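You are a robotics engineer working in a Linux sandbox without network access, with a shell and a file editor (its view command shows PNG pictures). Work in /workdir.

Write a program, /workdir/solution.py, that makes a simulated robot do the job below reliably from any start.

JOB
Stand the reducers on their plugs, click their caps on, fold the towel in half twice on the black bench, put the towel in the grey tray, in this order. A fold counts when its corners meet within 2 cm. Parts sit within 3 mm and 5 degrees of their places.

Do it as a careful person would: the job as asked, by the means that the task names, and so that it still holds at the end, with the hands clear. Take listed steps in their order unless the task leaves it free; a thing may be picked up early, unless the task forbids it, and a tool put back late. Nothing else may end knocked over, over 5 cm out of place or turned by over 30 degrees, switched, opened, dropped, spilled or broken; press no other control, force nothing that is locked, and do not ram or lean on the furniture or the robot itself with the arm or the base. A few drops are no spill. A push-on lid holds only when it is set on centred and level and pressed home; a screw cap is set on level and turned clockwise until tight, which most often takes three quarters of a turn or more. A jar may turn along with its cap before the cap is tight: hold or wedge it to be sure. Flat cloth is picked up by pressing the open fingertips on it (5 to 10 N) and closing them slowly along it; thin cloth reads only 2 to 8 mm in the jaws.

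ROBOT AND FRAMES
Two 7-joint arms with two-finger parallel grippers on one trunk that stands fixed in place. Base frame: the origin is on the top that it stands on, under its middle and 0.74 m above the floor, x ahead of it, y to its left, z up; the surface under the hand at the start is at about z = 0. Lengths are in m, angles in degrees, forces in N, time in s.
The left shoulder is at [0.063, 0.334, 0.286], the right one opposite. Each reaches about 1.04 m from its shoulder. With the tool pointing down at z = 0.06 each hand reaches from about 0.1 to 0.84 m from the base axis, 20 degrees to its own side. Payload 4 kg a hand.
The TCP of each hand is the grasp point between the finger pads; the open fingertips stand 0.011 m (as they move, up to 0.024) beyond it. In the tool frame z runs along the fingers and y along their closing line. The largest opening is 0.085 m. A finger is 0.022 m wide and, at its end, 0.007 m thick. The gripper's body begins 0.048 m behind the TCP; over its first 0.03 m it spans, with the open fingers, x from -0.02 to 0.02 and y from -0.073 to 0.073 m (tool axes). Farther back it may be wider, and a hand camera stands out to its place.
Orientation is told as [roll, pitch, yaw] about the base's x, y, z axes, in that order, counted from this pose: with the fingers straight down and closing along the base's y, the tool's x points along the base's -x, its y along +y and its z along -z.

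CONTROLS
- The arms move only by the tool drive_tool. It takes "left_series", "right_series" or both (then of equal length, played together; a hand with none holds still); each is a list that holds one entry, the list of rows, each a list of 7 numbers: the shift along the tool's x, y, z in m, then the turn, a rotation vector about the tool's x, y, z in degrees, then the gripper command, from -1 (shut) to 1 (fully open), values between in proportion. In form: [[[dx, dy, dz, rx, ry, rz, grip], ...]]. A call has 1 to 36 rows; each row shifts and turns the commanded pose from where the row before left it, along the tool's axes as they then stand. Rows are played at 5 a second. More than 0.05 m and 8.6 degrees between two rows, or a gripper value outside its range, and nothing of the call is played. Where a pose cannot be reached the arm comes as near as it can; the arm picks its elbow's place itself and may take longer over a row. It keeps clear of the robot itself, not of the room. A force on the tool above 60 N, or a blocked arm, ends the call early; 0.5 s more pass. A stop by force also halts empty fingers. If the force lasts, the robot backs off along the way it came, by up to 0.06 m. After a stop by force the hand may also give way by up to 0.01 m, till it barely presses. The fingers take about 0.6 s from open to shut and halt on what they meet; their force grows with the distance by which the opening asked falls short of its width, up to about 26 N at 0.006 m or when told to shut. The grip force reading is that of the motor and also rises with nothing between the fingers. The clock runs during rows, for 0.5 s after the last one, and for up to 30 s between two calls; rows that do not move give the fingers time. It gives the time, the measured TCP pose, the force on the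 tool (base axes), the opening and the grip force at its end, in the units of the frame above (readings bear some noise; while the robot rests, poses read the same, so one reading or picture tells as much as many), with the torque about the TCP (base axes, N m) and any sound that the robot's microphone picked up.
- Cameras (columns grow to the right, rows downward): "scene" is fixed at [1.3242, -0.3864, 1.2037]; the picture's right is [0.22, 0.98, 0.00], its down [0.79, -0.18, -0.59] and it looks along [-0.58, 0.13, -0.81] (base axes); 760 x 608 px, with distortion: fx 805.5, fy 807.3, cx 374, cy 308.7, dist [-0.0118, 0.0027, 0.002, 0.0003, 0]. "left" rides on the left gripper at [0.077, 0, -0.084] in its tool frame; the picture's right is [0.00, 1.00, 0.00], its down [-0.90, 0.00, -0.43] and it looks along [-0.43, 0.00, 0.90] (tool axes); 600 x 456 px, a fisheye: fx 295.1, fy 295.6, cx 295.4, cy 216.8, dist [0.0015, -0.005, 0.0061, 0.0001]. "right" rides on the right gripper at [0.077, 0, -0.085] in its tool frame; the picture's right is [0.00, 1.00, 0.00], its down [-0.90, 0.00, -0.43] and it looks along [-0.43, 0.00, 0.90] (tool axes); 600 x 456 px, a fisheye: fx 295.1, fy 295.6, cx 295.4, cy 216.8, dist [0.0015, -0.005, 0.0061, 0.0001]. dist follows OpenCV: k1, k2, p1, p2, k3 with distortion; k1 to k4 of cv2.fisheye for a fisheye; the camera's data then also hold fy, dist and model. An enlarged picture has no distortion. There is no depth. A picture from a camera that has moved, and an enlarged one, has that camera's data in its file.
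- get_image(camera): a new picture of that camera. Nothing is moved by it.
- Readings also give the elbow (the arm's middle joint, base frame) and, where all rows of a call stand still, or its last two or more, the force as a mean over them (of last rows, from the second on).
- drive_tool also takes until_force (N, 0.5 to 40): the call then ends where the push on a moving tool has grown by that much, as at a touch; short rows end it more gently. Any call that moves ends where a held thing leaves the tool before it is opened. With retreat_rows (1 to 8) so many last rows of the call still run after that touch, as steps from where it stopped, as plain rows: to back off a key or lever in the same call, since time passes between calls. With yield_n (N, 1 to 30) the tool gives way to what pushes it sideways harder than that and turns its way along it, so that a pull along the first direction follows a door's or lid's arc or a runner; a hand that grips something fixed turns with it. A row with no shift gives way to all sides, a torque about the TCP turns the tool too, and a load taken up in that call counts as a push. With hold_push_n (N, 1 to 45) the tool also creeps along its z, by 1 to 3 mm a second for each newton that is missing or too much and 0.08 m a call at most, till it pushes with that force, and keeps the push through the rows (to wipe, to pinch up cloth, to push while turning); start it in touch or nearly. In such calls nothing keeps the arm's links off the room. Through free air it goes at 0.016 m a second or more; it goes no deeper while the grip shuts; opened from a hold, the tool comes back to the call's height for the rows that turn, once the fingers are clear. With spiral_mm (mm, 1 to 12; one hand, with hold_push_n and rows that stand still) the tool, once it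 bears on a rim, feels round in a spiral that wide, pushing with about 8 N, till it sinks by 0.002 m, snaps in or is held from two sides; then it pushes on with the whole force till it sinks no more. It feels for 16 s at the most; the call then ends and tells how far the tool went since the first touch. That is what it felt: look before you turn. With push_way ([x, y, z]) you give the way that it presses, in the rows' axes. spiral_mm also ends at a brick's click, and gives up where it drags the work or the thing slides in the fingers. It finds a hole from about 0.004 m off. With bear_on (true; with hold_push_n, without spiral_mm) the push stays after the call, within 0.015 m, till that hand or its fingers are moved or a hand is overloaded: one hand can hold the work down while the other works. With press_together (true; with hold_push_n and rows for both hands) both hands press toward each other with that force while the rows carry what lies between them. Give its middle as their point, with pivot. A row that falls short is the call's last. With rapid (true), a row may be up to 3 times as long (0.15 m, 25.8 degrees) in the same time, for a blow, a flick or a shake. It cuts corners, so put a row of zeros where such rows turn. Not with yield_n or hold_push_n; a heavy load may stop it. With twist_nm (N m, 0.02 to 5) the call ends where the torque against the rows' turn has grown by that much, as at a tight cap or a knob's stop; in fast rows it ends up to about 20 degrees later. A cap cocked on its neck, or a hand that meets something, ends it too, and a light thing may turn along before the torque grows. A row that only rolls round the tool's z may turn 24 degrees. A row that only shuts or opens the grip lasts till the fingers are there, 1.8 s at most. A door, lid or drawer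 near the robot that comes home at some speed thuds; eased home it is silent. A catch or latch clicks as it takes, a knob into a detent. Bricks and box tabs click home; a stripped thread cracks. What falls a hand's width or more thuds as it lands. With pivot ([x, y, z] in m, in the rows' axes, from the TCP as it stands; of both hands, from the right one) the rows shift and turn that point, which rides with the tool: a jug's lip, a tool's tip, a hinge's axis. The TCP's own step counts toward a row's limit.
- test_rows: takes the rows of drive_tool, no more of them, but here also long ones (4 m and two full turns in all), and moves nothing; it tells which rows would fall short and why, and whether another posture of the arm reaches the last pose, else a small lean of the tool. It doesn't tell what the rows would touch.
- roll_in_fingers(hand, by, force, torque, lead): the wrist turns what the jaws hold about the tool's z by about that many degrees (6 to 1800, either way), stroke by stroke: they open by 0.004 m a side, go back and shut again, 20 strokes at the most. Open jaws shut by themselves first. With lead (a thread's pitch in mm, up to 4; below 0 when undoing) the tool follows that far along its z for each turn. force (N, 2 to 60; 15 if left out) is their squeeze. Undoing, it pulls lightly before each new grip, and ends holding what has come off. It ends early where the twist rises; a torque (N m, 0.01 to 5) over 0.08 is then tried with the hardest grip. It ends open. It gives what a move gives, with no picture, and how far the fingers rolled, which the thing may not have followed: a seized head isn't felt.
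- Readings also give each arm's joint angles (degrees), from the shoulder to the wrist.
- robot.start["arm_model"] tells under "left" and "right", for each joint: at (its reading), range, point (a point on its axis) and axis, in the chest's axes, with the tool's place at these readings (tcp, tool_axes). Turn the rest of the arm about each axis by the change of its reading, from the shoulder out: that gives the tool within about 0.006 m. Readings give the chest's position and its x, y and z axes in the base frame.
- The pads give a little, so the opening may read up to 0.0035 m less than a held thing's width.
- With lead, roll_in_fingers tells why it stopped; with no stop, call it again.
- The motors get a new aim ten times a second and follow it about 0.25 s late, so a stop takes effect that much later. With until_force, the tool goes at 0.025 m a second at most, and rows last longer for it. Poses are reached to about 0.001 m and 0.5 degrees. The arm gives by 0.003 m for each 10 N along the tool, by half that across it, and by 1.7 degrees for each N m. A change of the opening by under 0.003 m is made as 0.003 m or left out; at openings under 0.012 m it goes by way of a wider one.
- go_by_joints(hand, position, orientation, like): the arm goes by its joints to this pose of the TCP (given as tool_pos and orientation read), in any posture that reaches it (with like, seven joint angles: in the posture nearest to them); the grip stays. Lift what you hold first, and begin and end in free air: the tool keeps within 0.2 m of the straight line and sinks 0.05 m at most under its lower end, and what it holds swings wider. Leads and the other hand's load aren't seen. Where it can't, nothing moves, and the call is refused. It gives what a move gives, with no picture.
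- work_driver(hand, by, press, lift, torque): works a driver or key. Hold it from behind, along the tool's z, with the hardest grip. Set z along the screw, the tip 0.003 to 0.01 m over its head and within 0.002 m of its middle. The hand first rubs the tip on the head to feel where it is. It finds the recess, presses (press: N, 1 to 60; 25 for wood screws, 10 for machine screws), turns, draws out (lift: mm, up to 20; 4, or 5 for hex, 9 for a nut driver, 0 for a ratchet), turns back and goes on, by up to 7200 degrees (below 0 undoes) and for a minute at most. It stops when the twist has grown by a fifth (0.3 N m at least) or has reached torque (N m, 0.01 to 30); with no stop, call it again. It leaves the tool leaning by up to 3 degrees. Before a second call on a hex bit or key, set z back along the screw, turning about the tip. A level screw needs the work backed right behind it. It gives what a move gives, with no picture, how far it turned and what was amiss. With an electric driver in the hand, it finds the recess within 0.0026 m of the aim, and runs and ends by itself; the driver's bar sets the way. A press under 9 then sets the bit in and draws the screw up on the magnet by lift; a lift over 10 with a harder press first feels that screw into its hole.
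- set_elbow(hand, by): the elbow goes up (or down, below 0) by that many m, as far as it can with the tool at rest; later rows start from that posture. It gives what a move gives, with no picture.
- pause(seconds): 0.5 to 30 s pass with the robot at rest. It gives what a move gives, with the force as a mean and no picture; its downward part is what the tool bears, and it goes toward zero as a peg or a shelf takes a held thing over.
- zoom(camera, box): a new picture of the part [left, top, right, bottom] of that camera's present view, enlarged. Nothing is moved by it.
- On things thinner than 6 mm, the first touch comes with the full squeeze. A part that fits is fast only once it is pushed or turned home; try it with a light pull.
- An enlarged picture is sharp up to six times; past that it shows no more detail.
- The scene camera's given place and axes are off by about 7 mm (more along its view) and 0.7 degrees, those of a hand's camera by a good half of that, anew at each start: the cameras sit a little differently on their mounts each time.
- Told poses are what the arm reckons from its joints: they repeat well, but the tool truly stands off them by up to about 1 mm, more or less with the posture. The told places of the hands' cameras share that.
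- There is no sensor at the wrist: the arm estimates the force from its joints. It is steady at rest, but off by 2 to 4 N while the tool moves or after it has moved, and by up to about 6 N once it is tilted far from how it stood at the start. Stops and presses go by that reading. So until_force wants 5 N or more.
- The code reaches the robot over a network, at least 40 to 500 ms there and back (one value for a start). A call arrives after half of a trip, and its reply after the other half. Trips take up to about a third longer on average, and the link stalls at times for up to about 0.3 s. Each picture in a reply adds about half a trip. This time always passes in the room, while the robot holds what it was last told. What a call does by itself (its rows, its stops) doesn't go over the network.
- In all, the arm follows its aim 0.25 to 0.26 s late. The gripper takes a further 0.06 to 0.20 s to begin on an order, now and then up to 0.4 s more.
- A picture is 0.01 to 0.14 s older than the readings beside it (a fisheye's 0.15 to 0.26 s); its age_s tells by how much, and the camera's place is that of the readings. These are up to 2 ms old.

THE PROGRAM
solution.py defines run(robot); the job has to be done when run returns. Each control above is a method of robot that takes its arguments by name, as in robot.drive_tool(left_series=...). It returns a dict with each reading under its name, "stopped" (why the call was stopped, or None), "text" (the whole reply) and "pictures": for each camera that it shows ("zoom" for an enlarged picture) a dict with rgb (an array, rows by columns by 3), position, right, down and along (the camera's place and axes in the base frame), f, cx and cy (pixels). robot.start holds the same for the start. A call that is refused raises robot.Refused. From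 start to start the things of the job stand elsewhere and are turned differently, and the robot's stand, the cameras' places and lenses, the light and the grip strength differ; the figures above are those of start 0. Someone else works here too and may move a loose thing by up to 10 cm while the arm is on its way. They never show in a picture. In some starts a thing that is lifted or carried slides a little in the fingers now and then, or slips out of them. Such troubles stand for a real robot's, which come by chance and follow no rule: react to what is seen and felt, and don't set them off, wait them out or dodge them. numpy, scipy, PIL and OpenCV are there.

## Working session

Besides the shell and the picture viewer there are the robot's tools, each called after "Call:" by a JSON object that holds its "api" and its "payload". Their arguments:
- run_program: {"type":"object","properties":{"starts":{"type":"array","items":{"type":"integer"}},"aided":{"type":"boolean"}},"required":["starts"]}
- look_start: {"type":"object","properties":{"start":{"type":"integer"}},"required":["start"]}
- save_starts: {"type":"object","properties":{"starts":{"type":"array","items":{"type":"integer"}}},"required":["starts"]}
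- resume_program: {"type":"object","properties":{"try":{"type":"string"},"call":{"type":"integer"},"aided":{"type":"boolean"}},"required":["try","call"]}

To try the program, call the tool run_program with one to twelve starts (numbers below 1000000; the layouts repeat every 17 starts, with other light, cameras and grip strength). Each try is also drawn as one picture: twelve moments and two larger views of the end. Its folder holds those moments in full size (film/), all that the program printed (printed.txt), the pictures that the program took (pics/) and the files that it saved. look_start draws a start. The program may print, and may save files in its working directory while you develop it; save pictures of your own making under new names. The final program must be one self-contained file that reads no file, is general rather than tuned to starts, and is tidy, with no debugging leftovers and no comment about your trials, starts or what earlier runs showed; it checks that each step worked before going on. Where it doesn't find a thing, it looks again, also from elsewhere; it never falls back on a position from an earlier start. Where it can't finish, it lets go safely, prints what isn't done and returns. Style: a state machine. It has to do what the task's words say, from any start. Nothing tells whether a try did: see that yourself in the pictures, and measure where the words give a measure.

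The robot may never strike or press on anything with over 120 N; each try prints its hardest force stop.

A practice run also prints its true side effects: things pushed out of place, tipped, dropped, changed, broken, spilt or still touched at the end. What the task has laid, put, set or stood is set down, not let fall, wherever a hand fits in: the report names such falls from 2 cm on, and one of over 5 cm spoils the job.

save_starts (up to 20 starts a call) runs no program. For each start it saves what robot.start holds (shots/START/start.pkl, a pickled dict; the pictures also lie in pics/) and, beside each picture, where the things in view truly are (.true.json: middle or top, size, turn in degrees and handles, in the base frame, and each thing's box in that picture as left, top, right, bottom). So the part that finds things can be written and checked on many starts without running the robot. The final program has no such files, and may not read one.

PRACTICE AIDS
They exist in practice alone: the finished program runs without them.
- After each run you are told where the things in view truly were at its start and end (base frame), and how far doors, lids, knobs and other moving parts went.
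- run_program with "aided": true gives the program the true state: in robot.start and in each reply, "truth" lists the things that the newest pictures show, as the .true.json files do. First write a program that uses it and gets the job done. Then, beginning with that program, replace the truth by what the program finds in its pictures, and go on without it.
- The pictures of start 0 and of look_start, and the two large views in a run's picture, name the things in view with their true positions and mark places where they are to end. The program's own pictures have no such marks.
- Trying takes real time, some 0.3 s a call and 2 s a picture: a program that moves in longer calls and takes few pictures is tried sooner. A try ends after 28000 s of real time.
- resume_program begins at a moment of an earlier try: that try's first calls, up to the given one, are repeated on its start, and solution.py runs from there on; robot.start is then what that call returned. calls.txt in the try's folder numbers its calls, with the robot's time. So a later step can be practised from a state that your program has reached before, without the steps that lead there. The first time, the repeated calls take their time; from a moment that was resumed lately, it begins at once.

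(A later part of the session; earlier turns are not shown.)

```bash
cd /workdir/dev/src; cat 60_fold.py
```

```text
SHAPES = (np.array([0.393, 0.2935]), np.array([0.294, 0.196]), np.array([0.198, 0.151]))
TWO_LAYERS = 0.0031
TRAIL = 0.135
STOW_BITE = 0.003


class Folder:
    """Spreads the towel, folds it and draws it into the tray."""

    def __init__(self, body, room):
        self.body, self.room = body, room
        self.cloth = Cloth(body, room)
        self.outline = None
        self.expected = on_bench(self.cloth.home, 0.12 * SQUARE + [0.0, 0.14])
        self.folds = 0
        self.laid_by = np.zeros((0, 2))
        self.heartward = None

    # ------------------------------------------------------------ seeing it

    def look(self, hand, spare):
        """The towel's outline, seen from above where it is expected, with so much to spare."""
        places = self.expected + 1.4 * spare * unit(self.expected - self.expected.mean(0))
        return Outline.find(self.room.look_over(hand, places), 0.002 + 0.0015 * self.folds)

    def survey(self):
        """Look at the whole towel, with both hands off it."""
        self.room.park("left")
        for spare in (0.025, 0.04, 0.06, 0.12):
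            outline = self.look("right", spare)
            seen = outline or Outline.find(self.body.view("scene"))
            if seen is not None:
                points = seen.points + 0.05 * seen.hidden[:, None] * unit(seen.points - seen.middle)
                self.expected = points[(points @ ring(12).T).argmax(0)]
            if outline is not None and not outline.hidden.any():
                break
        if outline is None or in_frame(self.room.brink, outline.points)[:, 1].max() < 0.0:
            raise Trouble("the towel isn't seen on the bench")
        self.outline = outline
        dbg_cloth(self.body, 'survey')
        dbg_outline(outline)

    def misfit(self):
        """By how much the outline's sides differ from those that the towel should have by now, and how blunt each corner is."""
        corners, stray = self.outline.quadrangle()
        sides = norm(np.roll(corners, -1, 0) - corners) - np.tile(SHAPES[self.folds], 2)
        diagonals = norm(corners[:2] - corners[2:])
        blunt = -self.outline.covers(corners)
        dbg('  shape', self.folds, 'sides', sides * 1e3, 'skew', (diagonals[0] - diagonals[1]) * 1e3, 'stray', stray * 1e3, 'blunt', blunt * 1e3, corners)
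        return max(stray, np.abs(sides).max() / 1.5, abs(diagonals[0] - diagonals[1]) / 2), blunt

    def in_tray(self):
        return np.abs(in_frame(self.room.tray, self.outline.points)).max() < TRAY_HALF

    def check_unmoved(self, hand, pinch):
        """See from the hand that hovers over a pinch that the towel still lies as it did."""
        seen = Outline.find(self.body.view(hand), 0.002 + 0.0015 * self.folds)
        if seen is not None:
            heaped = not self.folds and self.outline.area < 0.8 * SHAPES[0].prod()
            near = seen.points[~seen.hidden & (norm(seen.points - pinch.place) < (0.03 if heaped else 0.2))][::3]
            beyond = np.percentile(-self.outline.covers(near), 75) if len(near) else 0.0
            dbg('  unmoved?', hand, beyond * 1e3, seen.covers(pinch.end)[0] * 1e3, len(near))
            if beyond < (0.02 if heaped else 0.012) and seen.covers(pinch.end)[0] > 0.0:
                return
        raise Trouble("the towel is no longer where it was")

    # ------------------------------------------------------------ taking and laying it

    def take(self, pinches, poses):
        """Make these pinches; a hand that gets no cloth tries again, wider and farther in."""
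        body, cloth = self.body, self.cloth
        cloth.hover(pinches, poses)
        for hand in poses:
            self.check_unmoved(hand, pinches[hand])
        for _ in range(3):
            got = cloth.pinch(pinches, poses)
            for hand in poses:
                dbg_cloth(self.body, 'pinch', hand)
            poses = {hand: pose for hand, pose in poses.items() if hand not in got}
            if not poses:
                return
            for hand in poses:
                pinch = pinches[hand]
                inward = heading(pinch.closing) if pinch.drift else unit(self.outline.middle - pinch.place)
                pinch.opening += 0.008
                pinch.drift += 0.004 * bool(pinch.drift)
                poses[hand] = shifted(poses[hand], 0.003 * inward)
            body.move({hand: shifted(pose, [0, 0, 0.03]) for hand, pose in poses.items()}, openings={hand: pinches[hand].opening for hand in poses})
        raise Trouble("the fingers get no hold of the towel")

    def lay(self, drape, sense=None):
        """Lay the cloth that both hands hold: from above in this sense, or else over the bench's front edge."""
        cloth = self.cloth
        cost, end, spans = cloth.plan_lay(drape, cloth.turns, sense) if sense else cloth.plan_edge_lay(drape, cloth.turns)
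        dbg('  lay', cost, end, drape.gap)
        self.expected = on_bench(end, drape.corners)
        self.laid_by = np.array([cloth.pair_tips(spans[-1], hand)[:2] for hand in HANDS])
        cloth.lay(spans, 0.1 if sense else 0.08)

    def put_down(self):
        """Lay whatever the hands still hold of the towel on the bench, and let it go."""
        body, room, cloth = self.body, self.room, self.cloth
        cloth.hands = cloth.held_by()
        keeper = max(cloth.hands, key=lambda hand: min(room.gaps(hand, body.pose(hand), 0.0)), default=None) if cloth.under_way else None
        for hand in HANDS:
            if hand != keeper and body.opening[hand] < 0.02:
                cloth.release([hand], 0.05)
        if keeper:
            room.ease(keeper)
            self.draw_out(keeper, 0.012)
            cloth.release([keeper], 0.05)
        cloth.under_way = False

    # ------------------------------------------------------------ spreading it

    def take_tip(self, hands, worth):
        """Pinch the outline's best tip with one of these hands; returns that hand."""
        body, cloth = self.body, self.cloth
        options = []
        for tip, hand in itertools.product(self.outline.tips(), hands):
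            other = body.pose(fellow(hand)) if cloth.hands else self.room.park_pose(fellow(hand))
            options += [(strain / 3 - worth(tip, hand, pose), tip, hand, pose)
                        for pose, strain in cloth.pinch_poses(hand, Pinch.at_tip(tip), other) if strain < 100]
        if not options:
            raise Trouble("no tip of the towel can be reached")
        cost, tip, hand, pose = min(options, key=lambda option: option[0])
        dbg('  tip', hand, tip.place, tip.flaw, cost, pose)
        if not cloth.hands:
            self.room.park(fellow(hand))
        self.take({hand: Pinch.at_tip(tip)}, {hand: pose})
        return hand

    def draw_out(self, hand, height):
        """Let the towel hang from this hand and lay it out lengthwise; the hand ends at this height, still holding it."""
        body, cloth, home = self.body, self.cloth, self.cloth.home
        self.room.park(fellow(hand))
        way = SIDES[hand] * heading(home[2])
        start = home[:2] - way * min((0.13, 0.08, 0.03), key=lambda back: max(body.tilt(hand, at_height(home[:2] - back * way, 0.47)), 40) - back)
        yaws = home[2] + 90.0 + 180.0 * np.arange(-2, 3)
        yaw = yaws[np.abs(yaws - body.middle_yaw(hand, home)).argmin()]
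        cloth.hang(hand, at_height(start, 0.47), yaw)
        dbg_cloth(body, 'hung')
        cloth.draw(hand, [at_height(start + (0.4 if height > 0.08 else 0.3) * way, height)], [yaw])
        cloth.under_way = height > 0.08
        self.expected = start + 0.1 * way + (SQUARE * [0.17, 0.11]) @ np.array([way, across(way)])

    def look_while_holding(self, holder):
        self.outline = self.look(fellow(holder), 0.02)
        if self.outline is None:
            raise Trouble("the towel isn't seen")
        dbg_cloth(self.body, 'held')
        dbg_outline(self.outline)

    def take_any_tip(self):
        """Take the heap by a tip that stands out of it; returns the hand that has it."""
        return self.take_tip(HANDS, lambda tip, hand, pose: norm(tip.place - self.outline.middle) / 0.04 - min(tip.flaw, 4.0))

    def take_far_end(self, holder):
        """With the free hand, take the end of the drawn-out towel that is farthest from the other, which is a corner."""
        def worth(tip, hand, pose):
            wound = pose[3] - self.body.middle_yaw(hand, self.cloth.home)
            return norm(tip.place - self.body.tips(holder)[:2]) / 0.015 - min(tip.flaw, 4.0) - (wound / 120) ** 4

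        self.look_while_holding(holder)
        self.take_tip([fellow(holder)], worth)

    def lay_by_diagonal(self):
        """Lay the towel down by the two far ends that the hands hold, so that its other corners show."""
        gap = min(self.cloth.span()[4] + 0.04, 0.42)
        self.lay(Drape.of(gap, 0.25, 0.02, gap + 0.05, 0.22), -1)

    def edge_doubt(self, first, second):
        """How unlike the ends of one edge these tips are, with the towel to the left of the way from the first to the second."""
        chord = second.place - first.place
        short = SHAPES[0] - norm(chord)
        slants = np.abs(wrap(bearing([first.inward, second.inward]) - bearing(chord) - [45, 135]))
        return np.where(short > 0, short / 0.015, -short / 0.006).min() + np.sum(np.minimum([first.flaw, second.flaw], 3.0) + (slants / 18) ** 2)

    def plan_edge(self, first, second, poses, flip=False):
        """The strain, the drape and the sense of a lay by the edge between these tips, which the hands pinch at these poses."""
        chord = second.place - first.place
        width, length = SHAPES[0][::1 if norm(chord) > 0.33 else -1]
        lead = BITE / np.sqrt(2)
        drape = Drape.of(min(width, norm(chord) + 0.012) - 2 * lead - 0.003, length - lead - 0.004, lead, width, width, to_fold=True)
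        sense = np.sign((poses["right"] - poses["left"])[:2] @ chord) * (-1 if flip else 1)
        return self.cloth.plan_lay(drape, self.cloth.turns_of(poses), sense)[0], drape, sense

    def take_neighbour(self, holder):
        """With the free hand, take a corner next to the one that the other holds; returns the drape and the sense of their lay."""
        body, cloth, hand = self.body, self.cloth, fellow(holder)
        self.look_while_holding(holder)
        held, plans = body.tips(holder)[:2], []
        for tip, side in itertools.product(self.outline.tips(), (1, -1)):
            inward = heading(bearing(tip.place - held) + 49 * side)
            ends = (Tip(held - BITE * inward, inward, 0.0), tip)[::side]
            doubt = self.edge_doubt(*ends)
            for pose, strain in cloth.pinch_poses(hand, Pinch.at_tip(tip), body.pose(holder)) if doubt < 4.5 else ():
                if strain < 100:
                    lay, drape, sense = self.plan_edge(*ends, {holder: body.pose(holder), hand: pose})
                    dbg('  neighbour', tip.place, norm(ends[0].place - ends[1].place), 'doubt', doubt, 'strain', strain, 'lay', lay, sense)
                    plans.append((doubt + (strain + lay) / 4, tip, pose, drape, sense))
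        if not plans or min(plan[0] for plan in plans) > 24:
            return None
        _, tip, pose, drape, sense = min(plans, key=lambda plan: plan[0])
        self.take({hand: Pinch.at_tip(tip)}, {hand: pose})
        return drape, sense

    def take_edge(self, flip, shun):
        """Take the towel by the best of its edges; returns the drape and the sense of the lay. Tips that it was last laid by count shun against."""
        edges = [(self.edge_doubt(*ends), ends) for ends in itertools.permutations(self.outline.tips(), 2)]
        edges = [(doubt + shun * sum(np.any(norm(self.laid_by - tip.place) < 0.06) for tip in ends), ends) for doubt, ends in edges if doubt < 6.5]
        best = 24.0, None
        for doubt, ends in sorted(edges, key=lambda edge: edge[0])[:4]:
            for strain, pinches, poses in self.cloth.pair_options([Pinch.at_tip(tip) for tip in ends])[:3]:
                if doubt + strain / 4 < best[0]:
                    lay, drape, sense = self.plan_edge(*ends, poses, flip)
                    dbg('  edge', ends[0].place, ends[1].place, norm(ends[0].place - ends[1].place), 'doubt', doubt, 'strain', strain, 'lay', lay, sense)
                    if doubt + (strain + lay) / 4 < best[0]:
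                        best = doubt + (strain + lay) / 4, (pinches, poses, drape, sense)
        if best[1] is None:
            return None
        self.take(*best[1][:2])
        return best[1][2:]

    # ------------------------------------------------------------ folding it

    def smooth(self, which):
        """Stroke these corners of the towel outward, just over the cloth, and press them flat."""
        body, room, strokes = self.body, self.room, []
        corners, level = self.long_middles(), 0.002 + 0.002 * 2 ** self.folds
        for k in which:
            inward = unit(unit(corners[k - 1] - corners[k]) + unit(corners[(k + 1) % 4] - corners[k]))
            press = Pinch(corners[k] + 0.01 * inward, bearing(inward), opening=0.0, level=level)
            options = [(strain, hand, pose) for hand in HANDS for pose, strain in self.cloth.pinch_poses(hand, press, room.park_pose(fellow(hand)))]
            strain, hand, pose = min(options, key=lambda option: option[0] + 10 * (option[1] == "left"))
            dbg('  stroke', k, hand, strain, pose)
            if strain < 100:
                strokes.append((hand, shifted(pose, 0.055 * inward), pose))
        for hand, start, end in sorted(strokes, key=lambda stroke: stroke[0], reverse=True):
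            room.park(fellow(hand))
            room.travel(hand, shifted(start, [0, 0, 0.03]), 0.07, 0.0)
            body.move({hand: [start, end]}, speed=0.06, rest=0)
            body.push_down(hand, 8.0, 4)
            body.lift(hand, 0.04)
        dbg_cloth(body, 'smoothed')

    def long_middles(self):
        """The outline's corners, so ordered that the first side is the long one nearest to the last fold."""
        corners = self.outline.quadrangle()[0]
        near, far = (norm(corners[k:k + 2].mean(0) - self.laid_by.mean(0)) for k in (0, 2)) if self.folds else (0, 1)
        return np.roll(corners, 2 * int(far < near), 0)

    def take_ridge(self, pinches, poses, closed):
        """Take the half-folded towel by both layers.

        One hand pinches the closed edge and raises a ridge there; the other nips that ridge
        step by step, which leads it on through both layers to the open edge.
        """
        body, cloth, hand = self.body, self.cloth, fellow(closed)
        start, end = pinches[closed].place, pinches[hand].place
        outward = unit(end - start)
        cloth.hover(pinches, poses)
        self.take({closed: pinches[closed]}, {closed: poses[closed]})
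        low = body.pose(closed)
        for draw in (0.004, 0.016, 0.028):
            drawn = shifted(low, -draw * outward)
            body.move({closed: [shifted(body.pose(closed), [0, 0, 0.03]), shifted(drawn, [0, 0, 0.03]), shifted(drawn, [0, 0, 0.002])]}, speed=0.06, rest=0)
            cloth.check_hold()
            for reach in (0.07, 0.12, norm(end - start)):
                if cloth.nip(hand, start + (reach - draw) * outward, poses[hand][3]) < TWO_LAYERS:
                    break
            else:
                body.move({hand: raised(body.pose(hand), body.pose(closed)[2])}, rest=0)
                cloth.note_grip([hand])
                return
            body.grip({hand: NIP_OPENING}, rest=0)
            body.move({hand: shifted(poses[hand], [0, 0, 0.07])}, speed=0.1, rest=0)
        raise Trouble("the fingers don't get both layers of the towel")

    def fold(self):
        """Lift the towel by the middles of its long sides, so that its halves hang together, and lay it down."""
        cloth, second = self.cloth, self.folds == 1
        corners = self.long_middles()
        pinches = fold_pinches(corners, (0.007, 0.02), opening=0.053, gathered=0.01, rise=0.0015) if second else fold_pinches(corners)
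        length, width = SHAPES[self.folds]
        lead = 0.022 if second else 0.018
        drape = Drape.of(norm(pinches[0].place - pinches[1].place) + (-0.002 if second else 0.002), length / 2 - lead, lead, width, width, to_fold=not second)
        plans = []
        for strain, shared, poses in cloth.pair_options(pinches)[:3]:
            if not plans or strain < min(plan[0] for plan in plans):
                plans.append((strain + cloth.plan_edge_lay(drape, cloth.turns_of(poses))[0], shared, poses))
        cost, shared, poses = min(plans, key=lambda plan: plan[0])
        dbg('  fold', [p[0] for p in plans], poses['left'], poses['right'])
        closed = next(hand for hand in HANDS if shared[hand] is pinches[0])
        if second:
            self.take_ridge(shared, poses, closed)
        else:
            self.take(shared, poses)
        self.lay(drape)
        self.heartward = unit(self.laid_by[HANDS.index(closed)] - self.expected.mean(0))
        cloth.release(HANDS, 0.04 if second else 0.03)
        self.folds += 1

    # ------------------------------------------------------------ putting it away

    def route(self, start, way):
        """[x, y, z, direction] of the grip that swings the folded towel round, draws it over the tray's rim and lays it inside."""
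        tray = self.room.tray
        pivot, goal = on_bench(start, [-TRAIL, 0.0]), tray[:2] - 0.04 * heading(way)
        course = start[2] + wrap(bearing(goal - pivot) - start[2])
        swing = np.c_[np.tile(pivot, (7, 1)), np.linspace(start[2], course, 7)]
        left = np.linspace(norm(goal - pivot), 0.0, 13)[1:]
        run = np.c_[goal - left[:, None] * heading(course), course + np.interp(left, [0.02, 0.16], [wrap(way - course), 0.0])]
        bodies = np.r_[swing, run]
        places = on_bench(bodies, [TRAIL, 0.0])
        heights = np.interp(np.abs(in_frame(tray, places)).max(1) - TRAY_HALF, [0.03, 0.09], [0.05, 0.015])
        heights[-len(left):] = np.minimum(heights[-len(left):], np.interp(left, [0.0, 0.03, 0.08], [0.016, 0.036, 0.05]))
        return np.c_[places, heights, bodies[:, 2]]

    def stow(self):
        """Take the folded towel by the corner at which both folds meet, and draw it into the tray."""
        body, room, cloth = self.body, self.room, self.cloth
        corners = self.outline.quadrangle()[0]
        heart = ((corners - corners.mean(0)) @ self.heartward).argmax()
        inward = unit(corners[heart - 2] - corners[heart])
        pinch = Pinch.at_tip(Tip(self.outline.points[norm(self.outline.points - corners[heart]).argmin()] + STOW_BITE * inward, inward, 2.0))
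        start = np.r_[pinch.end, bearing(-inward)]
        rim = in_frame(start, border(corners))
        plans = []
        for hand in HANDS:
            away = room.park_pose(fellow(hand))
            for (pose, strain), way in itertools.product(cloth.pinch_poses(hand, pinch, away), room.tray[2] + np.arange(45, 360, 90)):
                route = self.route(start, way)
                turned = abs(route[-1, 3] - route[6, 3])
                clear = room.clearance(on_bench(route[:7, None, [0, 1, 3]], rim), 0.03).min()
                route[:, 3] += pose[3] - start[2]
                poses = body.holding_poses(hand, route[:, :3], route[:, 3])
                cost = strain + room.strain(hand, poses, 0.04, other=away).max() + norm(poses[:, 4:]).max() / 4 + 600 * max(0.01 - clear, 0)
                plans.append((cost + (turned / 20) ** 2, hand, pose, route))
        cost, hand, pose, route = min(plans, key=lambda plan: plan[0])
        dbg('  stow', sorted(p[0] for p in plans)[:3], hand, pose, route[6], route[-1])
        room.park(fellow(hand))
        self.take({hand: pinch}, {hand: pose})
        cloth.draw(hand, route[:7, :3], route[:7, 3], speed=0.08)
        dbg_cloth(body, 'lined')
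        cloth.draw(hand, route[7:, :3], route[7:, 3], speed=0.08)
        dbg_cloth(body, 'in')
        cloth.under_way = False
        cloth.release([hand], 0.04)
        self.expected = on_bench(room.tray, TRAY_HALF * SQUARE)
        self.heartward = heading(route[-1, 3] + start[2] - pose[3])
```

```bash
cd /workdir/dev/src; cat 80_job.py 40_fit.py
```

```text
# ---------------------------------------------------------------- the state machine

MOST_TROUBLES = {"survey": 3, "fitting": 8, "measure": 3, "towel": 8}
MOST_LAYS = 12
TOLERANCES = (0.007, 0.01, 0.008)


class Job:
    """Each state is a method that returns the name of the next one."""

    def __init__(self, robot):
        self.robot = robot
        self.body = Body(robot)
        self.room = Room(self.body)
        self.fitter = Fitter(self.body, self.room)
        self.folder = None
        self.stage = "survey"
        self.troubles = dict.fromkeys(MOST_TROUBLES, 0)
        self.seat = self.kind = self.fit_pose = self.holder = None
        self.lays = self.edge_lays = 0
        self.smoothed = False

    def run(self, state="survey"):
        while state != "done":
            dbg('== %s %.0f (%.0f)' % (state, self.body.reading['time'], dbg_clock()))
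            try:
                state = getattr(self, state)()
            except (Trouble, self.robot.Refused) as trouble:
                dbg('TROUBLE', state, trouble, self.body.reading['stopped'], self.body.sounds[-60:])
                self.troubles[self.stage] += 1
                if self.troubles[self.stage] > MOST_TROUBLES[self.stage]:
                    return
                if self.stage == "fitting":
                    state = "regain" if state in ("fit", "click", "regain") else "choose"
                elif self.stage == "towel":
                    state = "put_down"

    # ------------------------------------------------------------ reducers and caps

    def survey(self):
        body, room, fitter = self.body, self.room, self.fitter
        scene, left = (body.view(camera, self.robot.start["pictures"][camera]) for camera in ("scene", "left"))
        room.plate = find_plate(scene)
        room.leaflet, _ = find_leaflet(scene)
        for hand in HANDS:
            body.elbow_up(hand)
        room.park("left")
        views = fitter.calibrate()
        leaflet, match = find_leaflet(views[0])
        dbg('leaflet', room.leaflet, leaflet, match)
        if match > 3:
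            room.leaflet = leaflet
        fitter.note(views[0], room.plate, 0.45)
        patch = on_bench(room.plate, [-0.32, 0.1])
        view = room.look("right", patch, 0.28)
        fitter.note_heap(view)
        fitter.note(view, patch, 0.45)
        for other in (scene, left):
            mount = calibrate_on_parts(other, find_parts(other, Plan(*BENCH_PART, 0.0015)), fitter.loose)
            dbg(other.camera, mount * 1e3 if mount is not None else None)
            if mount is not None:
                body.mounts[other.camera] = mount
        fitter.note(scene.mount(body.mounts["scene"]), room.plate, 0.6)
        room.tray, match = find_tray(scene)
        dbg('tray', room.tray, match)
        dbg(len(fitter.loose), [(p.kind.name, p.place) for p in fitter.loose])
        self.stage = "fitting"
        return "choose"

    def choose(self):
        seats = self.fitter.seats
        self.seat = next((seat for state in (BARE, COVERED, STOOD) for seat in range(len(SEATS)) if seats[seat] == state), None)
        if self.seat is None:
            return "inspect"
        self.kind = (CAPS if seats[self.seat] else REDUCERS)[SEATS[self.seat][0]]
        return "click" if seats[self.seat] == COVERED else "fetch"

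    def fetch(self):
        if not any(part.kind == self.kind for part in self.fitter.loose):
            self.fitter.search(self.kind)
        self.fit_pose = self.fitter.pick(self.kind, self.seat)
        return "fit"

    def fit(self):
        self.fitter.fit(self.seat, self.fit_pose)
        return "choose"

    def click(self):
        self.fitter.click(self.seat)
        return "choose"

    def regain(self):
        fitter = self.fitter
        if fitter.holding():
            fitter.put_aside()
        fitter.held = None
        place = self.body.place("right")[:2]
        fitter.note(self.room.look("right", place, 0.2), place)
        fitter.read_seats(self.room.look("right", self.room.plate[:2], 0.16))
        return "choose"

    def inspect(self):
        self.fitter.read_seats(self.room.look("right", self.room.plate[:2], 0.16))
        if min(self.fitter.seats) < CLICKED:
            raise Trouble("a part is no longer on its seat")
        self.fitter.heap, self.fitter.loose = [], []
        self.fitter.update_room()
        self.stage = "measure"
        return "measure"

    # ------------------------------------------------------------ the towel

    def measure(self):
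        """Measure the bench's front edge and the tray, which bound the room for the towel."""
        room, again = self.room, self.troubles["measure"]
        brink, fit = find_brink(room.look("right", on_bench(room.plate, [-0.32 + 0.08 * again, 0.22]), 0.26, 30 * again), room.plate)
        dbg('brink', brink, fit)
        if fit < 0.5:
            raise Trouble("the bench's edge isn't seen")
        room.brink = brink
        self.measure_tray()
        dbg('STATE', repr(dict(brink=room.brink.tolist(), plate=room.plate.tolist(), leaflet=room.leaflet.tolist(), tray=room.tray.tolist(), mounts={k: v.round(5).tolist() for k, v in self.body.mounts.items()})))
        self.folder = Folder(self.body, room)
        self.stage = "towel"
        return "study"

    def measure_tray(self):
        room = self.room
        room.park("left")
        for height, turn in ((0.24, 0.0), (0.3, 45.0), (0.38, -45.0)):
            tray, fit = find_tray(room.look("right", room.tray[:2], height, turn))
            dbg('tray', tray, fit)
            if fit > 0.4:
                room.tray = tray
                return
            room.tray = find_tray(self.body.view("scene"))[0]
        raise Trouble("the tray isn't seen")

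    def study(self):
        """See how the towel lies; that tells what has to be done with it next."""
        folder = self.folder
        folder.survey()
        misfit, blunt = folder.misfit()
        if folder.folds and misfit > TOLERANCES[folder.folds]:
            folder.folds = self.edge_lays = 0
            misfit, blunt = folder.misfit()
        if folder.folds == 2:
            return "finish" if folder.in_tray() else "stow"
        if folder.folds == 1:
            return "fold"
        patience = 0.001 * max(self.edge_lays - 1, 0)
        if misfit < TOLERANCES[0] + patience and self.smoothed and blunt.max() < 0.011 + patience:
            return "fold"
        if misfit < 2 * TOLERANCES[0] + patience and blunt.max() < 0.04 and not self.smoothed:
            return "smooth"
        self.lays += 1
        if self.lays > MOST_LAYS:
            return "finish"
        return "lay_by_edge" if self.edge_lays < 2 or folder.outline.area > 0.6 * SHAPES[0].prod() else "take_heap"

    def lay_by_edge(self):
        turn = self.edge_lays % 4
        plan = self.folder.take_edge(flip=turn == 2, shun=(1.0, 1.0, 0.0, 5.0)[turn])
        return self.spread(*plan) if plan else "take_heap"

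    def take_heap(self):
        self.holder = self.folder.take_any_tip()
        return "lay_by_diagonal"

    def lay_by_diagonal(self):
        folder = self.folder
        self.edge_lays = 0
        folder.draw_out(self.holder, 0.09)
        folder.take_far_end(self.holder)
        folder.lay_by_diagonal()
        folder.cloth.release([self.holder])
        self.holder = fellow(self.holder)
        return "lay_by_neighbour"

    def lay_by_neighbour(self):
        plan = self.folder.take_neighbour(self.holder)
        self.lays += not plan
        return self.spread(*plan) if plan else "lay_by_diagonal" if self.lays <= MOST_LAYS else "put_down"

    def spread(self, drape, sense):
        self.folder.lay(drape, sense)
        self.folder.cloth.release(HANDS)
        self.edge_lays += 1
        self.smoothed = False
        return "study"

    def smooth(self):
        self.folder.smooth(range(4))
        self.smoothed = True
        return "study"

    def fold(self):
        self.folder.fold()
        return "study"

    def stow(self):
        self.measure_tray()
        self.folder.stow()
        return "study"

    def put_down(self):
        self.folder.put_down()
        return "study"

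    def finish(self):
        self.room.park("right")
        return "done"


def run(robot):
    Job(robot).run()


# ---------------------------------------------------------------- reducers and caps

CARRY_HEIGHT = 0.074
FINGER_PLAY = 0.024
BARE, STOOD, COVERED, CLICKED = range(4)


class Fitter:
    """Finds the reducers and caps and fits them on the plate."""

    def __init__(self, body, room):
        self.body, self.room = body, room
        self.hand = "right"
        self.loose = []
        self.heap = []
        self.seats = [BARE] * len(SEATS)
        self.snapped = set()
        self.held = None

    # ------------------------------------------------------------ what stands where

    def posts(self, but=None, seat=None):
        """The things on the bench as upright cylinders, without one loose part or one seat."""
        posts = []
        for part in self.loose:
            if part is not but:
                kind = part.kind
                posts += [(*part.place, kind.radius, part.level + 0.012),
                          (*part.place, max(kind.grip_width / 2, 0.8 * kind.radius), part.level + kind.height)]
        for index, (size, _) in enumerate(SEATS):
            top = PLATE_TOP + (REDUCERS[size].height + 0.003 if self.seats[index] else PLUGS[size].height)
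            if index != seat:
                posts.append((*seat_place(self.room.plate, index), CAPS[size].radius, top))
        if but is None or not but.level:
            rim = [*grid(np.linspace(-0.104, 0.104, 15), [-0.06, 0.06]).reshape(-1, 2),
                   *grid([-0.104, 0.104], np.linspace(-0.045, 0.045, 7)).reshape(-1, 2)]
            posts += [(*place, 0.011, PLATE_TOP) for place in on_bench(self.room.plate, rim)]
        return posts

    def update_room(self):
        self.room.posts = np.array(self.posts() + self.heap)

    def note_heap(self, view):
        """Keep the hand off the crumpled towel."""
        outline = Outline.find(view, 0.015)
        if outline is not None:
            places = Plan(outline.points.min(0), outline.points.max(0), 0.025).places.reshape(-1, 2)
            self.heap = [(*place, 0.014, min(0.01 + 1.3 * depth, 0.08)) for place, depth in zip(places, outline.covers(places)) if depth > 0.006]

    def note(self, view, middle, half=0.3):
        """Bring the list of loose parts up to date with a picture."""
        def plain(part):
            """Whether a part that stood here could not be missed in the picture."""
            around = at_height(part.place + 0.03 * ring(8), 0.0)
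            return (view.fisheye and not part.level and norm(part.place - view.place[:2]) < 0.8 * view.place[2]
                    and np.all(np.abs(part.place - middle[:2]) < half - 0.04) and view.shows(around).all() and view.shows(around + 0.045 * UP).all())

        seen = [part for part in find_parts(view, Plan.around(middle, half, 0.0015))
                if np.any(np.abs(in_frame(self.room.plate, part.place)) > PLATE_HALF + 0.008)
                and self.room.in_sight(view, part.place) and not self.behind_plate(view, part)]
        if view.camera == "scene":
            seen = [part for part in seen if all(norm(old.place - part.place) > 0.03 for old in self.loose)]
        self.loose = seen + [old for old in self.loose if not plain(old) and all(norm(old.place - part.place) > 0.03 for part in seen)]
        self.update_room()

    def behind_plate(self, view, part):
        """Whether what looks like this loose part is one that has been fitted on the plate."""
        pixel = view.project(at_height(part.place, part.kind.height))
        top = view.on_level(pixel, self.level_of(part.kind) + part.kind.height)
        return any(state and norm(seat_place(self.room.plate, seat) - top) < 0.018 for seat, state in enumerate(self.seats))

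    def forget(self, place):
        self.loose = [part for part in self.loose if norm(part.place - place) > 0.012]
        self.update_room()

    def level_of(self, kind):
        """The height at which the foot of such a part comes to rest on its seat."""
        return PLATE_TOP + (REDUCERS[kind.size].height - 0.009 if kind.colour else 0.0)

    def is_seated(self, view, kind, seat):
        goal = seat_place(self.room.plate, seat)
        place, match = measure_upright(view, kind, goal, self.level_of(kind), doubt=0.003)
        dbg('  seated?', kind.name, seat, (place - goal) * 1e3, match)
        return match > 0.5 and norm(place - goal) < 0.003

    def read_seats(self, view):
        """Correct the seats' states where the picture plainly tells otherwise."""
        for seat, (size, _) in enumerate(SEATS):
            if self.is_seated(view, CAPS[size], seat):
                self.seats[seat] = max(self.seats[seat], COVERED)
            elif self.is_seated(view, REDUCERS[size], seat):
                self.seats[seat] = STOOD
            elif self.is_seated(view, PLUGS[size], seat):
                self.seats[seat] = BARE
        self.update_room()

    def calibrate(self):
        """Measure the plate from several sides, which also tells how the hand's camera is mounted."""
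        room, views, plates = self.room, [], []
        for height, turn in ((0.26, 0), (0.13, -85), (0.11, 0), (0.13, 85)):
            view = room.look(self.hand, room.plate[:2], height, turn)
            plate = find_plate(view)
            if plate is not None:
                room.plate = measure_plate(view, plate)[0]
                views.append(view)
                plates.append(room.plate)
        if len(views) < 3:
            raise Trouble("the plate isn't seen from enough sides")
        self.body.mounts[self.hand], room.plate, fit = calibrate_on_plate(views, plates)
        dbg('calibration', len(views), fit, self.body.mounts[self.hand] * 1e3)
        if fit < 0.6:
            raise Trouble("the views of the plate don't agree")
        return views

    def search(self, kind):
        """Look along the bench until a part of this kind is seen."""
        room = self.room
        for spot in ((0.0, 0.14), (-0.25, 0.12), (0.2, 0.12), (-0.45, 0.12), (-0.3, -0.05), (0.3, 0.0)):
            place = on_bench(room.plate, spot)
            self.note(room.look(self.hand, place, 0.2), place, 0.35)
            if any(part.kind == kind for part in self.loose):
                return
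        self.note(self.body.view("scene"), room.plate, 0.7)
        if not any(part.kind == kind for part in self.loose):
            raise Trouble(f"no {kind.name} is to be seen")

    # ------------------------------------------------------------ taking a part

    def grip_poses(self, kind, foot, lean):
        """Poses, one for each yaw, at which the fingers hold a part whose foot is here."""
        yaws = self.body.middle_yaw(self.hand, foot) + np.arange(-135.0, 136.0, 7.5)
        poses = np.c_[np.tile(foot, (len(yaws), 1)), yaws, np.full(len(yaws), lean), np.zeros(len(yaws))]
        tilt = np.radians(abs(lean))
        tips = foot[2] + kind.grip_height + (0.011 if kind.colour else 0.004) * np.sin(tilt)
        above_tips = (kind.height - kind.grip_height) * (0.5 if kind.colour else 0.8)
        poses[:, :3] = at_height(foot, tips + above_tips) - tool_axes(poses)[..., 2] * (tip_reach(kind.grip_width) - above_tips / np.cos(tilt))
        return poses

    def choose(self, part, seat, heap):
        """The strain and the poses at which to take the part and to fit it; they share their lean."""
        kind, width = part.kind, part.kind.grip_width + FINGER_PLAY
        best = None
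        for lean in (0, 6, -6, 12, -12, 18, -18, 24, -24, 30, -30, 36, -36, 42, 48):
            if best and best[0] < abs(lean) / 3:
                break
            takes = self.grip_poses(kind, at_height(part.place, part.level), lean)
            fits = self.grip_poses(kind, at_height(seat_place(self.room.plate, seat), self.level_of(kind)), lean)
            strain = (self.room.strain(self.hand, takes, width, self.posts(but=part) + heap, rise=0.09)[:, None]
                      + self.room.strain(self.hand, fits, width - 0.008, self.posts(but=part, seat=seat))
                      + np.abs(takes[:, None, 3] - fits[:, 3]) / 150 + abs(lean) / 3)
            take, fit = np.unravel_index(strain.argmin(), strain.shape)
            if best is None or strain.min() < best[0]:
                best = strain.min(), takes[take], fits[fit]
        return best

    def pick(self, kind, seat):
        """Take a loose part of this kind; returns the pose at which it is to be fitted."""
        body, hand = self.body, self.hand
        for heap in (self.heap, []):
            options = [(*self.choose(part, seat, heap), part) for part in self.loose if part.kind == kind]
            strain, take, fit, part = min(options, key=lambda o: o[0] + 3 * norm(o[3].place - self.room.plate[:2]))
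            if strain < 100:
                break
        else:
            self.forget(part.place)
            raise Trouble(f"there is no way to take a {kind.name}")
        over = take[2] + kind.height - kind.grip_height + 0.012
        self.room.travel(hand, raised(take, max(take[2] + 0.06, 0.09)), CARRY_HEIGHT + 0.025, kind.grip_width + FINGER_PLAY)
        place = part.place
        for close in (False, True):
            if close:
                body.settle(hand, raised(take, over))
            view = body.view(hand)
            found, match = measure_upright(view, kind, place, part.level, doubt=0.006)
            dbg('look', kind.name, found, (found - place) * 1e3, match, take, strain)
            if match < 0.55 or norm(found - place) > 0.012:
                self.forget(part.place)
                self.note(self.room.look(hand, place, 0.17), place)
                raise Trouble(f"the {kind.name} is no longer where it was")
            if not close:
                self.note(view, place, 0.15)
            take, place = shifted(take, found - place), found
        body.settle(hand, raised(take, over))
        if body.lower(hand, take[2], 12.0, speed=0.025) and body.place(hand)[2] > take[2] + 0.003:
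            body.lift(hand, 0.06)
            raise Trouble(f"the fingers met something beside the {kind.name}")
        body.settle(hand, take)
        body.grip({hand: kind.grip_width - 0.012}, rows=3, rest=2)
        self.forget(place)
        self.held = kind, (at_height(place, part.level) - body.place(hand)) @ body.axes(hand)
        if not self.holding():
            self.let_go()
            raise Trouble(f"the fingers missed the {kind.name}")
        return fit

    def holding(self):
        return self.held is not None and abs(self.body.width(self.hand) - self.held[0].grip_width + 0.001) < 0.005

    def foot(self):
        return self.body.place(self.hand) + self.body.axes(self.hand) @ self.held[1]

    def let_go(self, rise=0.045):
        kind, self.held = self.held[0], None
        self.body.grip({self.hand: kind.grip_width + FINGER_PLAY - 0.008}, rows=2)
        self.body.lift(self.hand, rise)

    # ------------------------------------------------------------ fitting it

    def with_foot_at(self, pose, place):
        pose = pose.copy()
        pose[:3] = place - tool_axes(pose) @ self.held[1]
        return pose

    def carry(self, pose, place, height):
        """Take the held part over this place, with its foot at this height."""
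        crossing = self.with_foot_at(pose, at_height(place, CARRY_HEIGHT))[2]
        self.room.travel(self.hand, self.with_foot_at(pose, at_height(place, height)), crossing, speed=0.2)

    def aim(self, pose, place, height):
        """See how the part sits in the fingers, and bring it upright and exactly over the place."""
        body, hand, kind = self.body, self.hand, self.held[0]
        foot, swing, match = measure_held(body.view(hand), kind, self.foot())
        dbg('held', (foot - self.foot()) * 1e3, swing, match, body.width(hand) * 1e3)
        if not self.holding():
            raise Trouble(f"the {kind.name} has slipped out")
        pose = pose.copy()
        if match > (0.42 if kind.colour else 0.5):
            self.held = kind, (foot - body.place(hand)) @ body.axes(hand)
            if abs(swing) > 3.0:
                pose[4] = body.pose(hand)[4] - swing
        body.settle(hand, self.with_foot_at(pose, at_height(place, height)))

    def set_down(self, level):
        """Lower the held part until it bears; returns how far above this level it has stopped."""
        body, hand = self.body, self.hand
        body.lower(hand, body.place(hand)[2] - self.foot()[2] + level + 0.003, 12.0, speed=0.02)
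        body.push_down(hand, 7.0, 3)
        dbg('down', (self.foot()[2] - level) * 1e3, body.force(hand))
        return self.foot()[2] - level

    def fit(self, seat, pose):
        """Set the held part on its seat, let it go and see that it is there."""
        body, hand, kind = self.body, self.hand, self.held[0]
        place, level = seat_place(self.room.plate, seat), self.level_of(kind)
        body.sounds = ""
        self.snapped.discard(seat)
        self.carry(pose, place, level + 0.03)
        for _ in range(2):
            self.aim(pose, place, level + 0.016)
            if self.set_down(level) > 0.005:
                body.push_down(hand, 9.0, 4, spiral_mm=4.0)
                dbg('spiral', (self.foot()[2] - level) * 1e3, body.reading['stopped'])
            if self.holding() and self.foot()[2] - level < 0.005:
                break
            body.lift(hand, 0.022)
        else:
            raise Trouble(f"the {kind.name} doesn't go on its seat")
        self.let_go()
        if not self.is_seated(body.view(hand), kind, seat) and not self.is_seated(self.room.look(hand, place, 0.14), kind, seat):
            raise Trouble(f"the {kind.name} isn't on its seat")
        self.seats[seat] = COVERED if kind.colour else STOOD
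        if "snap" in body.sounds:
            self.snapped.add(seat)
        self.update_room()

    def click(self, seat):
        """Press the middle of a cap with the shut fingertips until it snaps."""
        body, hand, kind = self.body, self.hand, CAPS[SEATS[seat][0]]
        top = at_height(seat_place(self.room.plate, seat), self.level_of(kind) + kind.height)
        poses = np.c_[np.zeros((57, 3)), grid(body.middle_yaw(hand, top) + np.arange(-135.0, 136.0, 15.0), [0.0, 8.0, -8.0], [0.0]).reshape(-1, 3)]
        poses[:, :3] = top + 0.008 * UP - tool_axes(poses)[..., 2] * tip_reach(0.0)
        strain = self.room.strain(hand, poses, 0.0, self.posts(seat=seat)) + np.abs(poses[:, 4]) + np.abs(poses[:, 3] - body.pose(hand)[3]) / 30
        pose = poses[strain.argmin()]
        self.room.travel(hand, pose, pose[2] + 0.012, 0.0, speed=0.12)
        body.sounds = ""
        for force in (32.0, 42.0):
            body.push_down(hand, 8.0, 3)
            z = body.place(hand)[2]
            body.push_down(hand, force, 5)
            dbg('press', force, (z - pose[2] + 0.008) * 1e3, (body.place(hand) - pose[:3] + 0.008 * UP) * 1e3, body.force(hand), body.sounds)
            body.move({hand: shifted(pose, [0, 0, 0.012])}, speed=0.1)
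            if "snap" in body.sounds or seat in self.snapped:
                self.seats[seat] = CLICKED
                return
        raise Trouble(f"the {kind.name} doesn't click")

    def put_aside(self):
        """Set the held part on a free place of the bench."""
        kind, pose = self.held[0], self.body.pose(self.hand)
        places = on_bench(self.room.plate, grid(np.arange(-0.35, 0.2, 0.025), np.arange(-0.05, 0.2, 0.025)).reshape(-1, 2))
        places = places[np.all(norm(places[:, None] - self.room.posts[:, :2]) - self.room.posts[:, 2] > 0.055, 1) & (self.room.clearance(places) > 0.05)]
        poses = np.array([self.with_foot_at(pose, place) for place in at_height(places, 0.0)])
        place = places[np.argmin(self.room.strain(self.hand, poses, kind.grip_width + FINGER_PLAY) + 10 * norm(places - pose[:2]))]
        self.carry(pose, place, 0.02)
        self.set_down(0.0)
        self.let_go()
        self.loose.append(Part(kind, place))
        self.update_room()
```

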